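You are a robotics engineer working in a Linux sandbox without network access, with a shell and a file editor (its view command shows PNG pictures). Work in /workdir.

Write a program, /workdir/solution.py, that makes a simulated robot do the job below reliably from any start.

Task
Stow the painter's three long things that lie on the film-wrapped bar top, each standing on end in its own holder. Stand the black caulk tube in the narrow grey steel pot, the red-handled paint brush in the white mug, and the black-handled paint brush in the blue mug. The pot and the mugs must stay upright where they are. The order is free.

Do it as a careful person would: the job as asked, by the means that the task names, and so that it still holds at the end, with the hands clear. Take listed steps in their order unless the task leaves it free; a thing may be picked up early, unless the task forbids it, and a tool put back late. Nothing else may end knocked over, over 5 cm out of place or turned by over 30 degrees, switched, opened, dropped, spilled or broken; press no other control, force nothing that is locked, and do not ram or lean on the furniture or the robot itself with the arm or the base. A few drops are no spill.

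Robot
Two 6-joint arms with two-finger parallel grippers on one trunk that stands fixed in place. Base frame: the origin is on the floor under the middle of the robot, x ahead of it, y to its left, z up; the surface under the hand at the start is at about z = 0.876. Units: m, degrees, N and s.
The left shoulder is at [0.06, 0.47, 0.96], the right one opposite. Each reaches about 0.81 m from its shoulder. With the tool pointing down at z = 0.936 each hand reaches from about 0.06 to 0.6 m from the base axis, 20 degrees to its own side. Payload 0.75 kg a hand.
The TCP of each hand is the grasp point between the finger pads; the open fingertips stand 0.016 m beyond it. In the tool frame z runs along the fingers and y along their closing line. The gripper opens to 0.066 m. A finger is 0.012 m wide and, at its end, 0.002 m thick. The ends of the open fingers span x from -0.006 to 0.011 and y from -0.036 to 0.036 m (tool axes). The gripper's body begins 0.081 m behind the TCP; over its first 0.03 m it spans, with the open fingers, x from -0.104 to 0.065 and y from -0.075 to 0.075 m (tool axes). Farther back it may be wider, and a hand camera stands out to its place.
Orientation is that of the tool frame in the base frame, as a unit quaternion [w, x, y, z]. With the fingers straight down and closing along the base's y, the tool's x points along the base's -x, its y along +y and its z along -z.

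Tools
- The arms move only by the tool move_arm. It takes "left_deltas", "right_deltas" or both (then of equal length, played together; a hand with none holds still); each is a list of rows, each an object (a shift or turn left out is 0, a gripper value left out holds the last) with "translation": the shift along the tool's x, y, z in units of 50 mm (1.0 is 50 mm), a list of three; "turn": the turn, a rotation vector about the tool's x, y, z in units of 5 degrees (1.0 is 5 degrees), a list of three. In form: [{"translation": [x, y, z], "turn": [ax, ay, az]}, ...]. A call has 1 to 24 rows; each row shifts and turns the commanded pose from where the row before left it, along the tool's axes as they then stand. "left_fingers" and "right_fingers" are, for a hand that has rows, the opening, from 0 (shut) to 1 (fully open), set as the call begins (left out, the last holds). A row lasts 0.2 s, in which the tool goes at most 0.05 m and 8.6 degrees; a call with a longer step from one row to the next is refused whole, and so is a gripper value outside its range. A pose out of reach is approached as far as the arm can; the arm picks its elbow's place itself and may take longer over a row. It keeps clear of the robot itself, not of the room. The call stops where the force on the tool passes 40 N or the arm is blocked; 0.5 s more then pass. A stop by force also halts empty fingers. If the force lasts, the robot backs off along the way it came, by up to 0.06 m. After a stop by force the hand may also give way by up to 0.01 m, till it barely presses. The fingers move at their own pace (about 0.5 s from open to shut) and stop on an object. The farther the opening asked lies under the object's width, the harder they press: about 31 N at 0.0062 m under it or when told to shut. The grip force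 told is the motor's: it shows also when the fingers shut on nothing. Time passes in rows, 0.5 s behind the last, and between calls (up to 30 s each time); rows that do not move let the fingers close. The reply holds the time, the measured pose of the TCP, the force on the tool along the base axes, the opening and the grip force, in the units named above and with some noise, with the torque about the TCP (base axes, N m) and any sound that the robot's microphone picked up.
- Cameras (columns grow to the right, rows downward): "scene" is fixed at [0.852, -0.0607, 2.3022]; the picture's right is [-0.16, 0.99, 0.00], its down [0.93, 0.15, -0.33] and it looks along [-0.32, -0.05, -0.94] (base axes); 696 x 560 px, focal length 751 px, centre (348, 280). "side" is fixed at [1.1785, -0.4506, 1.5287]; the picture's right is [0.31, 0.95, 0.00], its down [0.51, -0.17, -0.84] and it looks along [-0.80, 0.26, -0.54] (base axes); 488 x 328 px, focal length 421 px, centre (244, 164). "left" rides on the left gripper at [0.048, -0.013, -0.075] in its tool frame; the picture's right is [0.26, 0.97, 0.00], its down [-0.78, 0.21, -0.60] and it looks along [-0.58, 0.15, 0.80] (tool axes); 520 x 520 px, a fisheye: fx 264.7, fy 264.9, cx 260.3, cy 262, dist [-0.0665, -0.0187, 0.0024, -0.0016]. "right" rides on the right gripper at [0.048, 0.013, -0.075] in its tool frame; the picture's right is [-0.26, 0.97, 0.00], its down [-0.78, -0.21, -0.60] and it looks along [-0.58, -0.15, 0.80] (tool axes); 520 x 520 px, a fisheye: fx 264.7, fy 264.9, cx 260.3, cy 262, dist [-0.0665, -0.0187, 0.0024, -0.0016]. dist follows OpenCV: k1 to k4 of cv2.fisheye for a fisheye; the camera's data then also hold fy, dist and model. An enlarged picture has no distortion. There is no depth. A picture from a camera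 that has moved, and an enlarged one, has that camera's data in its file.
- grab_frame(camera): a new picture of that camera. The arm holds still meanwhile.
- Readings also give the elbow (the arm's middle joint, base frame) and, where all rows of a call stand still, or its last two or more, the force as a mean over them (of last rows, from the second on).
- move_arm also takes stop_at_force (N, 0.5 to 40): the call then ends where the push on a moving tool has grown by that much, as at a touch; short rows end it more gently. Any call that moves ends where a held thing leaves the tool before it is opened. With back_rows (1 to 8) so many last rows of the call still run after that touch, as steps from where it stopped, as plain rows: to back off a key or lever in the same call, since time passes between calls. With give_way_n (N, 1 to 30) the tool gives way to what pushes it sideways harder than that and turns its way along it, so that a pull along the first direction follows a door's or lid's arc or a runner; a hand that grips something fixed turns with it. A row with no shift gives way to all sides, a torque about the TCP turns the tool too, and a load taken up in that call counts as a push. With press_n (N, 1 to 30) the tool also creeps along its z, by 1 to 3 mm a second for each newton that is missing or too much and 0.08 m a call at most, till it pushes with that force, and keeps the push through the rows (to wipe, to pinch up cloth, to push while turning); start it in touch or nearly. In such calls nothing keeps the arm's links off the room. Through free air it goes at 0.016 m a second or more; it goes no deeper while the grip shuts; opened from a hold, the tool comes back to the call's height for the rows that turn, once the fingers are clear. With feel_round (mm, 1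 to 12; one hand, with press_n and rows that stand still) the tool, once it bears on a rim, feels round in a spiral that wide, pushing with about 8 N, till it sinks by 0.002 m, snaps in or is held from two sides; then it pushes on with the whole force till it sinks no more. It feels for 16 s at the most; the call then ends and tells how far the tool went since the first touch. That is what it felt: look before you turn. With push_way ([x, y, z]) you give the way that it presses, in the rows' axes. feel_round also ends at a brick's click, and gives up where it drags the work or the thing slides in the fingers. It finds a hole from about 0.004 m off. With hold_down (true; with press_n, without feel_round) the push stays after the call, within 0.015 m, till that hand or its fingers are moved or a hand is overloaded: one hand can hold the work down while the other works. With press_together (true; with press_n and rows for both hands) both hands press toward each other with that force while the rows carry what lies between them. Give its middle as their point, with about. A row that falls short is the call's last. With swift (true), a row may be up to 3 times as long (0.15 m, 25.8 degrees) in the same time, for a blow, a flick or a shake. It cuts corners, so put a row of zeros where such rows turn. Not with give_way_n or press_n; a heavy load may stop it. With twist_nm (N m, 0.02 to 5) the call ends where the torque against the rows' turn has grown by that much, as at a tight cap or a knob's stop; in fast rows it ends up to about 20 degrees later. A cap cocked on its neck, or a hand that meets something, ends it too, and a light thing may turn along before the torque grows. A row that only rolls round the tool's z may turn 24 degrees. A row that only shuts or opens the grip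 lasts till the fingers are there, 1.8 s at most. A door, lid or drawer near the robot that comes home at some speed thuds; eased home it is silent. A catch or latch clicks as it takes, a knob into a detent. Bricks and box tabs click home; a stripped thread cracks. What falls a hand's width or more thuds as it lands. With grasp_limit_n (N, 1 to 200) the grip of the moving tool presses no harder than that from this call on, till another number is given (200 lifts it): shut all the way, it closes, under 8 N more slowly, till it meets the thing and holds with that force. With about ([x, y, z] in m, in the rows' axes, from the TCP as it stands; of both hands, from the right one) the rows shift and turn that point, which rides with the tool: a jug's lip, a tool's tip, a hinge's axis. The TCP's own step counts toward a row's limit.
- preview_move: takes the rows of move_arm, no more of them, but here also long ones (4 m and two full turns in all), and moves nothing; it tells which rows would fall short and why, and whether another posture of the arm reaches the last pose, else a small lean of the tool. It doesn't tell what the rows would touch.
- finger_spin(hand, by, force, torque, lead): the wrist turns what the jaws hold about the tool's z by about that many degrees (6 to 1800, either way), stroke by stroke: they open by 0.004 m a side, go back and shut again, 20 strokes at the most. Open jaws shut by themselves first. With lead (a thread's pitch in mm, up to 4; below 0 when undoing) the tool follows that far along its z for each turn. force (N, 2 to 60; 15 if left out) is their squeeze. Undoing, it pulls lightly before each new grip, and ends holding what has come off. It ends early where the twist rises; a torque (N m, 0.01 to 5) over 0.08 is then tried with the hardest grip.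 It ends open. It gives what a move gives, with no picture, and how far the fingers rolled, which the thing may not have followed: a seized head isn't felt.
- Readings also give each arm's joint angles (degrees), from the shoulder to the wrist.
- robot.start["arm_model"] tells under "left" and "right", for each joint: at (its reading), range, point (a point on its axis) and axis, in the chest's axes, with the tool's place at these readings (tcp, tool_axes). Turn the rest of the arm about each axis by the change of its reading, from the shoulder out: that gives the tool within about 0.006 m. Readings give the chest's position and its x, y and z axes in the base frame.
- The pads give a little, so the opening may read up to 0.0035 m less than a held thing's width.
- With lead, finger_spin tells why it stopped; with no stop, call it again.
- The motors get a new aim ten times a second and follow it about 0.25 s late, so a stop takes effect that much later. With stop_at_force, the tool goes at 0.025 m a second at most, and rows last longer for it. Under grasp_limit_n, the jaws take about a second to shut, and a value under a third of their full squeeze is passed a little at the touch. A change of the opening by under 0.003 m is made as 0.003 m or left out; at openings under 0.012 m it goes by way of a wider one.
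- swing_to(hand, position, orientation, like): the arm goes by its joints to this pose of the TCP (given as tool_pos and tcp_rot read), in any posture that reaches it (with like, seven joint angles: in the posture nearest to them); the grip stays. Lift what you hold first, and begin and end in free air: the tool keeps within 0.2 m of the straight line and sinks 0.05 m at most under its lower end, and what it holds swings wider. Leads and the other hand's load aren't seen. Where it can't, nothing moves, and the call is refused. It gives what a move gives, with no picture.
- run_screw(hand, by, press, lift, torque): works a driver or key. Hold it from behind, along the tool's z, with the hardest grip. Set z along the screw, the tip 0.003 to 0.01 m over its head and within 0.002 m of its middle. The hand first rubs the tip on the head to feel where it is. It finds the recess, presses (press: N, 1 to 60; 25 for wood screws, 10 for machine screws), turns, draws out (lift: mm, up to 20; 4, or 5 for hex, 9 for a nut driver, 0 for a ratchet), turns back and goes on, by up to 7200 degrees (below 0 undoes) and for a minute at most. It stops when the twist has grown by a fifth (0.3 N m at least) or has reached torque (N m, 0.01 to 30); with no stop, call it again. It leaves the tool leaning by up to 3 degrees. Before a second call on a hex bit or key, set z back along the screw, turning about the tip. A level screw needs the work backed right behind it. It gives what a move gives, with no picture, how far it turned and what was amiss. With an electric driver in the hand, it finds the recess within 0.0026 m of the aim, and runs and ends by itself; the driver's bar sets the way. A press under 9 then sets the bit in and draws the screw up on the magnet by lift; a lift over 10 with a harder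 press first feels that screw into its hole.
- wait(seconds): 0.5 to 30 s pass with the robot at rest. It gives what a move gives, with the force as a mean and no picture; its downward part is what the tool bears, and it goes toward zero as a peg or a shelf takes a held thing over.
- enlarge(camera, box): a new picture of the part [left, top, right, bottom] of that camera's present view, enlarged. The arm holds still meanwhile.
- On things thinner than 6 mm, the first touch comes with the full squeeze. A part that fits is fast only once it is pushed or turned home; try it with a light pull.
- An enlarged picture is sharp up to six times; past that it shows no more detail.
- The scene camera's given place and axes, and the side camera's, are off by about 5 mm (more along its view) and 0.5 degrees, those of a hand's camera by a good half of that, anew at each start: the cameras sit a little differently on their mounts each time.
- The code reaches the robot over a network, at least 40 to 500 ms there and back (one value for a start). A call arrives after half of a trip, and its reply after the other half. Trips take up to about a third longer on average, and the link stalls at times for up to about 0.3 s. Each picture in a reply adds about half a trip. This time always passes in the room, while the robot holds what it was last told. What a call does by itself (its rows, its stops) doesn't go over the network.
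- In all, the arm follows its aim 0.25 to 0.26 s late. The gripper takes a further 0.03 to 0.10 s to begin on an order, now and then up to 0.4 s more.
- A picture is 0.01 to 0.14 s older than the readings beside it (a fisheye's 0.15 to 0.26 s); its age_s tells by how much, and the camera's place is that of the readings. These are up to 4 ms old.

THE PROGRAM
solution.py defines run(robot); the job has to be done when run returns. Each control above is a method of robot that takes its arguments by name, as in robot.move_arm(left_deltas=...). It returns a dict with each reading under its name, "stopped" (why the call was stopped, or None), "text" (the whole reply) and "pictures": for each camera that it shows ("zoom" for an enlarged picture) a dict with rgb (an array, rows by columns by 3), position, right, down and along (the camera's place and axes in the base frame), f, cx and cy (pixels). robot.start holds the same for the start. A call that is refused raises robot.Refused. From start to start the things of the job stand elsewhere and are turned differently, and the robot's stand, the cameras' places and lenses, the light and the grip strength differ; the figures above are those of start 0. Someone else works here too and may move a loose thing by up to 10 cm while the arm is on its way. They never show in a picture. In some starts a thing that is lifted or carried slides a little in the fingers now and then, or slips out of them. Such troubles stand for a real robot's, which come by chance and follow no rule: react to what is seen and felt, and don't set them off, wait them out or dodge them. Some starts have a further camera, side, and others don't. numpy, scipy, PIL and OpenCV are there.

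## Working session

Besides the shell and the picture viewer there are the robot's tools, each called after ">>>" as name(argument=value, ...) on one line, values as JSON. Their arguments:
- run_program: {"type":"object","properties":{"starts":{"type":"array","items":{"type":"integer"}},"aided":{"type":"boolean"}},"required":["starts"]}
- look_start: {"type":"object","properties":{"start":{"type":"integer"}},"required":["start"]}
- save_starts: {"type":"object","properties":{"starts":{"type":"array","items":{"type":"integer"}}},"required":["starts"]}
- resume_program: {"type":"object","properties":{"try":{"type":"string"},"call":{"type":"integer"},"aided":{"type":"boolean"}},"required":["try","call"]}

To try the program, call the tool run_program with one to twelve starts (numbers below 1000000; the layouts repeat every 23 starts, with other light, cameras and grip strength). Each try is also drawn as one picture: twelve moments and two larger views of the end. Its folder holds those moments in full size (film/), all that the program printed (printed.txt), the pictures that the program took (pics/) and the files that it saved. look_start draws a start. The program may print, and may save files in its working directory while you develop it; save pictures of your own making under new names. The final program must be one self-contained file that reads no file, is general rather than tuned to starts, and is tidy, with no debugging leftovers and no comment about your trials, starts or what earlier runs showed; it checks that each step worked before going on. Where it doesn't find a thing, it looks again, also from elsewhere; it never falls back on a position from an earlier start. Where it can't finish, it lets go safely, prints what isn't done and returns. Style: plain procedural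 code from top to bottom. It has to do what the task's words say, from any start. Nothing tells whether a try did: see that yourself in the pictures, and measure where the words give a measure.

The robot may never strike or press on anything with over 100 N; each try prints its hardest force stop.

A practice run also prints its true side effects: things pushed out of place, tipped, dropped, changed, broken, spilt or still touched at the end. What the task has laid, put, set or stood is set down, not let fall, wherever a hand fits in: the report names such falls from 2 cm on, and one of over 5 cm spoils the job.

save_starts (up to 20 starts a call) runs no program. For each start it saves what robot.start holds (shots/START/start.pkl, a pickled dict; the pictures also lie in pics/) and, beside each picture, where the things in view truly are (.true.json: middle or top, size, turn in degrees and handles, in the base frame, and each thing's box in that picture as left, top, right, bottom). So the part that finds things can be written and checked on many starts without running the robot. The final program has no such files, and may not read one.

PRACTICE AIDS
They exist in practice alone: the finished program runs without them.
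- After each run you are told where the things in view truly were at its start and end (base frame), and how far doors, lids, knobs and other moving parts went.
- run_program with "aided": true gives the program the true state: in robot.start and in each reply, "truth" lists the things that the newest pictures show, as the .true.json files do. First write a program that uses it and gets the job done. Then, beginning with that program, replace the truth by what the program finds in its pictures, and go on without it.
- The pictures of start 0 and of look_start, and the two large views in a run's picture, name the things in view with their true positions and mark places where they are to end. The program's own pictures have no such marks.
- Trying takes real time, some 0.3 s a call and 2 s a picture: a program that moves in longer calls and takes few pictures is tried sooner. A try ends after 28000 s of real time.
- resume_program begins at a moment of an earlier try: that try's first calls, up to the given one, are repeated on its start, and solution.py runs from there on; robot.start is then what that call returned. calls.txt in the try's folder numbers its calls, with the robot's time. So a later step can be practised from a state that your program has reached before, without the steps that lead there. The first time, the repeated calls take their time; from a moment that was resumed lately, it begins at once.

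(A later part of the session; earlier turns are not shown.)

View /workdir/work/ends040.png

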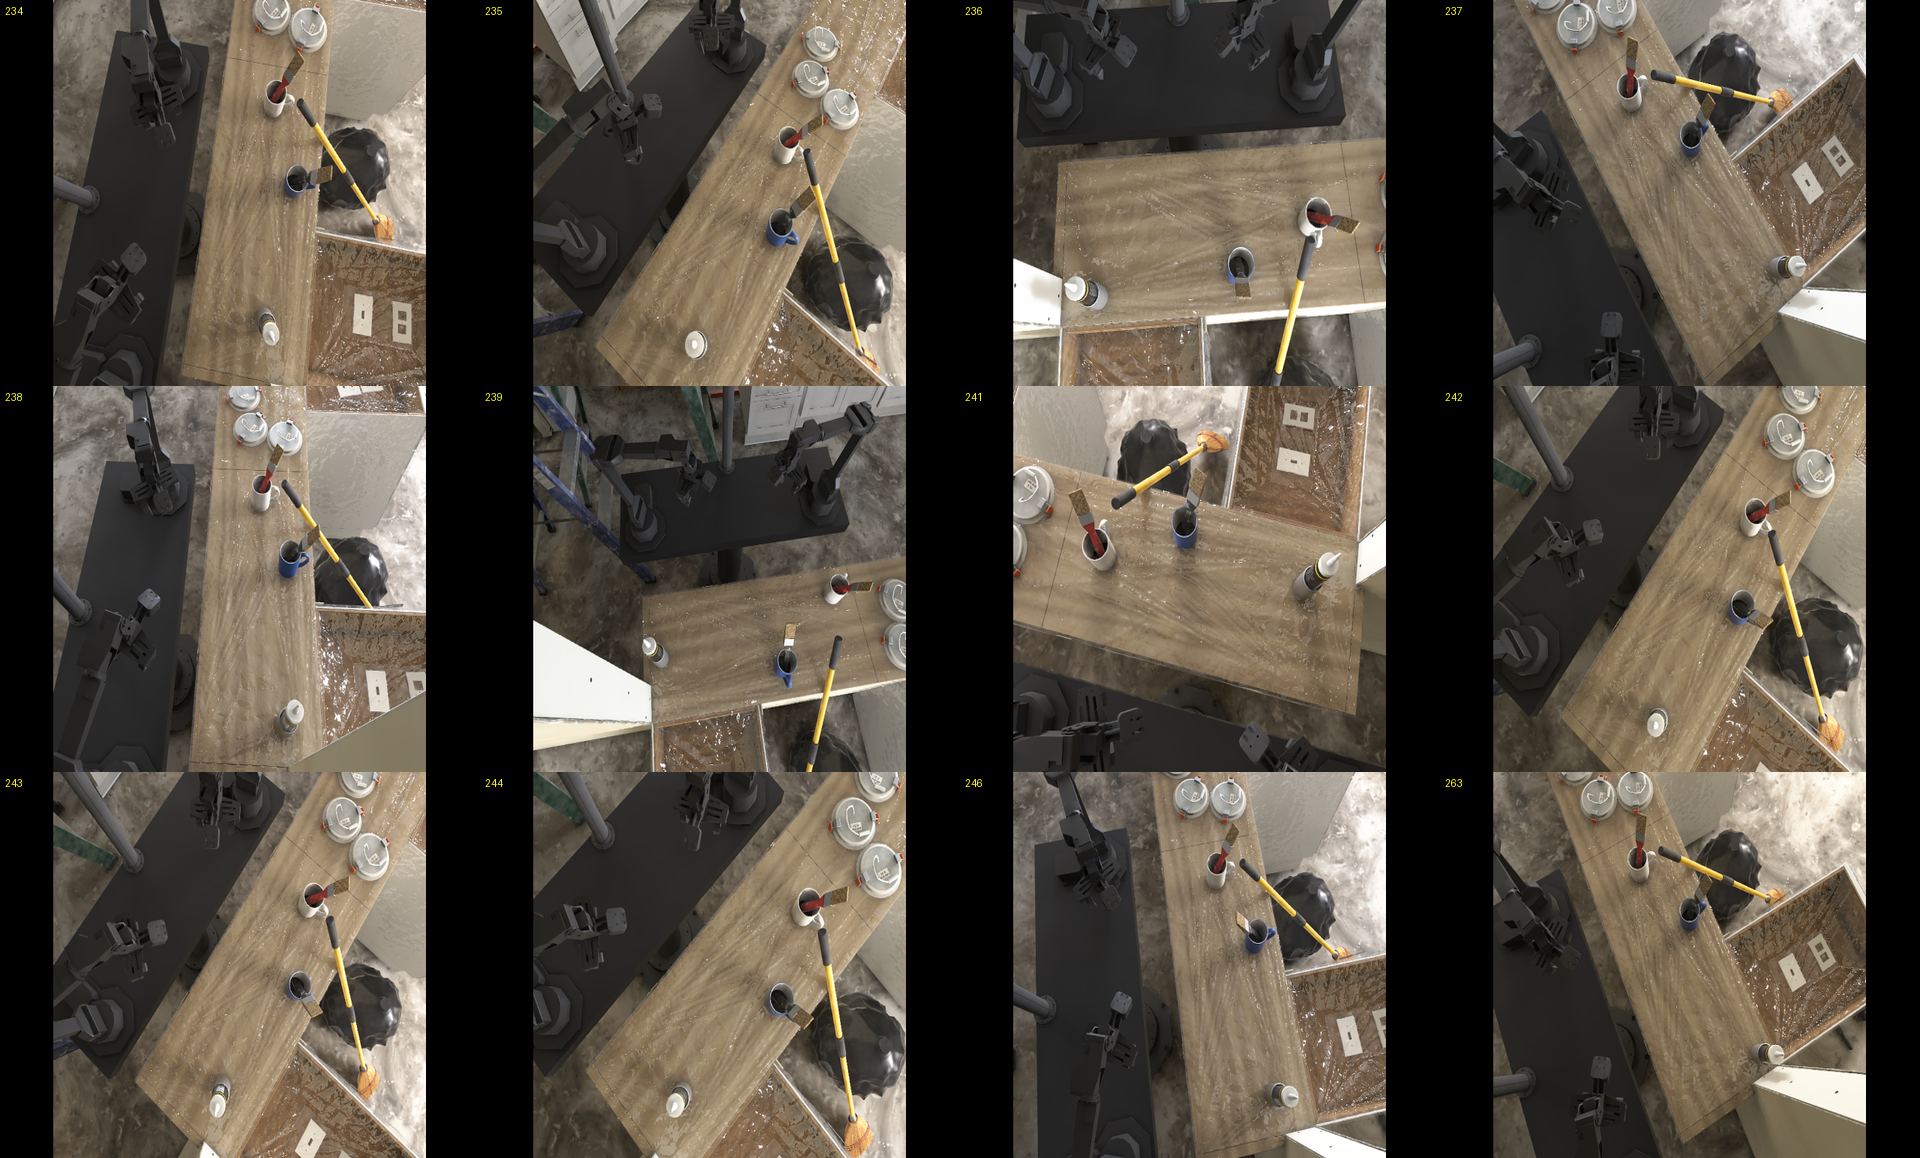

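View /workdir/runs/040_start239/film.png

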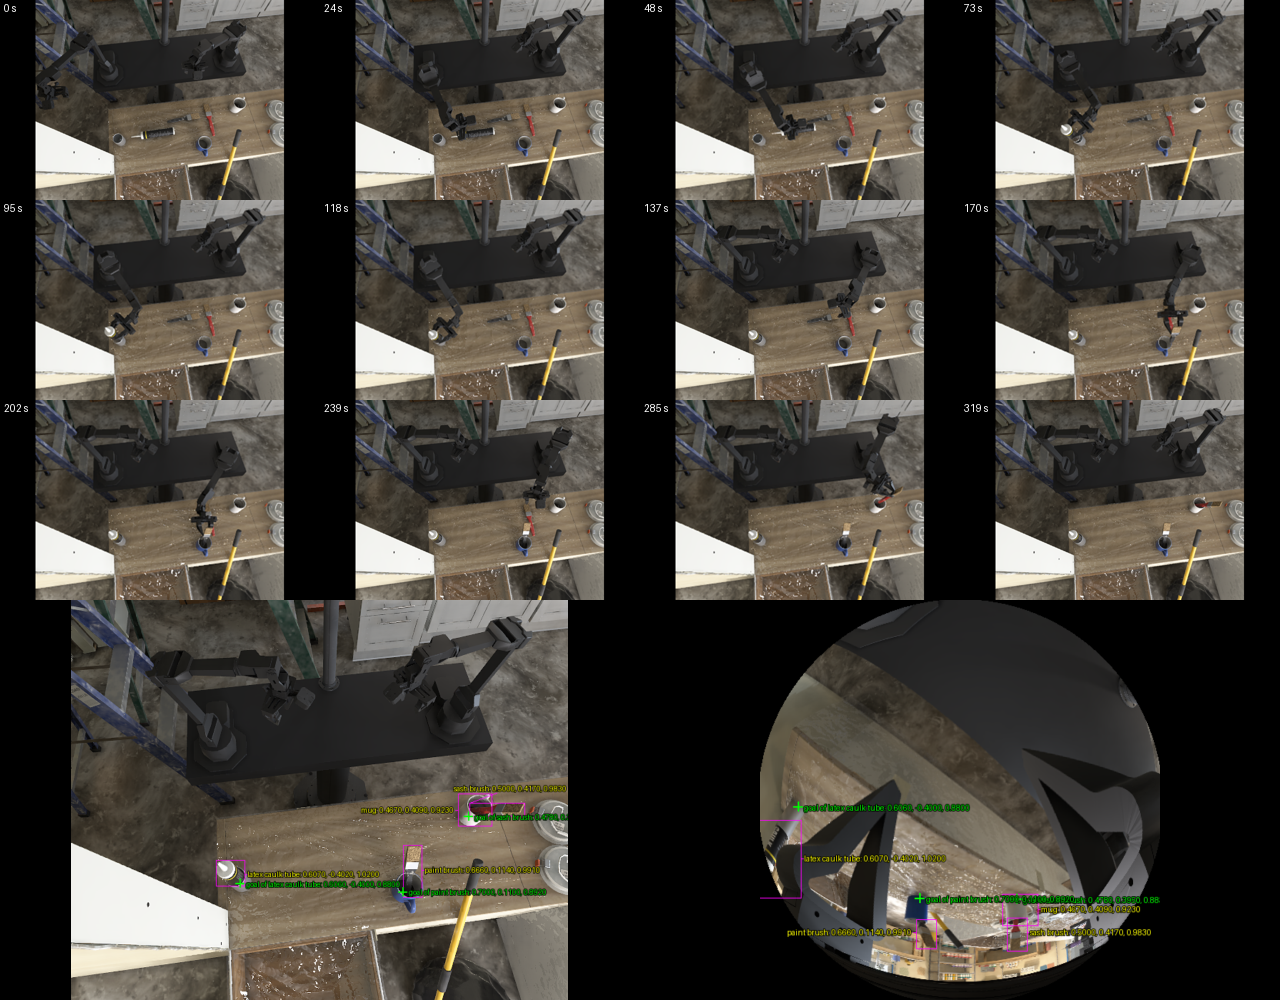

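```bash
cd /workdir; cat runs/040_start239/printed.txt; awk '{printf "%s:%s:%s  ", $1,$2,substr($4,1,4)}' runs/040_start239/calls.txt | fold -w 200; echo; cmp solution.py work/main.py && cmp solution.py runs/040_start239/solution.py && echo same; grep -n -i -E "truth|open\(|pickle|start [0-9]|trial|debug|TODO" solution.py
```

```text
Setback: the caulk tube moved in the fingers.
Done: the caulk tube in the steel pot.
Done: the black-handled brush in the blue mug.
Done: the red-handled brush in the white mug.
1:3.5:move  2:9.4:move  3:9.6:grab  4:23.3:move  5:23.5:grab  6:24.4:grab  7:26.4:move  8:27.5:move  9:27.7:grab  10:29.5:move  11:29.7:grab  12:31.5:move  13:32.8:move  14:34.1:move  15:35.5:move  16
:37.2:move  17:39.0:move  18:39.2:grab  19:39.8:enla  20:40.3:grab  21:43.0:move  22:45.3:move  23:47.9:move  24:49.6:move  25:56.1:move  26:58.2:move  27:59.5:move  28:59.7:grab  29:60.2:enla  30:60.
9:grab  31:63.9:move  32:64.1:grab  33:64.7:enla  34:65.3:grab  35:66.1:grab  36:66.9:enla  37:70.0:move  38:72.9:move  39:74.3:move  40:75.4:move  41:76.7:move  42:76.9:grab  43:77.2:enla  44:78.5:mo
ve  45:79.6:move  46:80.7:move  47:80.9:grab  48:81.2:enla  49:82.6:move  50:83.8:move  51:84.8:move  52:86.0:move  53:87.1:move  54:88.2:move  55:89.3:move  56:90.4:move  57:91.5:move  58:92.7:move  
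59:92.9:grab  60:93.2:enla  61:94.6:move  62:95.9:move  63:97.2:move  64:98.5:move  65:99.8:move  66:100.0:grab  67:100.3:enla  68:101.8:move  69:103.1:move  70:104.4:move  71:105.7:move  72:107.0:mov
e  73:108.1:move  74:109.4:move  75:110.5:move  76:111.8:move  77:112.9:move  78:114.0:move  79:115.2:move  80:116.3:move  81:118.4:move  82:121.5:move  83:122.8:move  84:123.0:grab  85:129.6:move  86
:129.8:grab  87:137.2:move  88:137.4:grab  89:138.0:grab  90:140.0:move  91:140.3:grab  92:142.1:move  93:142.3:grab  94:144.1:move  95:145.4:move  96:146.7:move  97:148.0:move  98:149.3:move  99:150.
6:move  100:151.9:move  101:153.1:move  102:154.2:move  103:155.9:move  104:158.2:move  105:159.9:move  106:160.3:grab  107:167.4:move  108:168.5:move  109:169.9:move  110:170.2:grab  111:171.7:grab  
112:172.2:grab  113:174.1:move  114:174.2:grab  115:174.6:enla  116:176.9:move  117:178.9:move  118:180.5:move  119:181.7:move  120:181.9:grab  121:182.2:enla  122:184.0:move  123:185.5:move  124:187.
1:move  125:188.5:move  126:190.0:move  127:190.2:grab  128:190.6:enla  129:192.0:move  130:193.3:move  131:194.6:move  132:195.9:move  133:197.2:move  134:198.5:move  135:199.9:move  136:201.2:move  
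137:202.5:move  138:203.6:move  139:204.7:move  140:205.8:move  141:206.9:move  142:208.0:move  143:209.1:move  144:210.8:move  145:214.1:move  146:215.6:move  147:215.8:grab  148:227.9:move  149:229.
4:move  150:229.6:grab  151:239.1:move  152:239.3:grab  153:239.7:grab  154:241.9:move  155:243.0:move  156:244.1:move  157:244.3:grab  158:246.2:move  159:246.5:grab  160:248.2:move  161:249.4:move  
162:250.7:move  163:252.1:move  164:253.3:move  165:254.4:move  166:256.1:move  167:258.4:move  168:260.0:move  169:260.2:grab  170:267.1:move  171:268.5:move  172:268.7:grab  173:270.3:grab  174:270.
7:grab  175:272.6:move  176:273.8:move  177:274.0:grab  178:274.3:enla  179:276.4:move  180:277.7:move  181:279.2:move  182:280.7:move  183:280.9:grab  184:281.2:enla  185:283.1:move  186:284.6:move  
187:286.1:move  188:287.6:move  189:287.8:grab  190:288.1:enla  191:289.7:move  192:291.0:move  193:292.3:move  194:293.6:move  195:294.9:move  196:296.2:move  197:297.3:move  198:298.6:move  199:299.
9:move  200:301.0:move  201:302.1:move  202:303.2:move  203:305.0:move  204:308.1:move  205:308.2:grab  206:319.0:move  207:319.2:grab  
same
```

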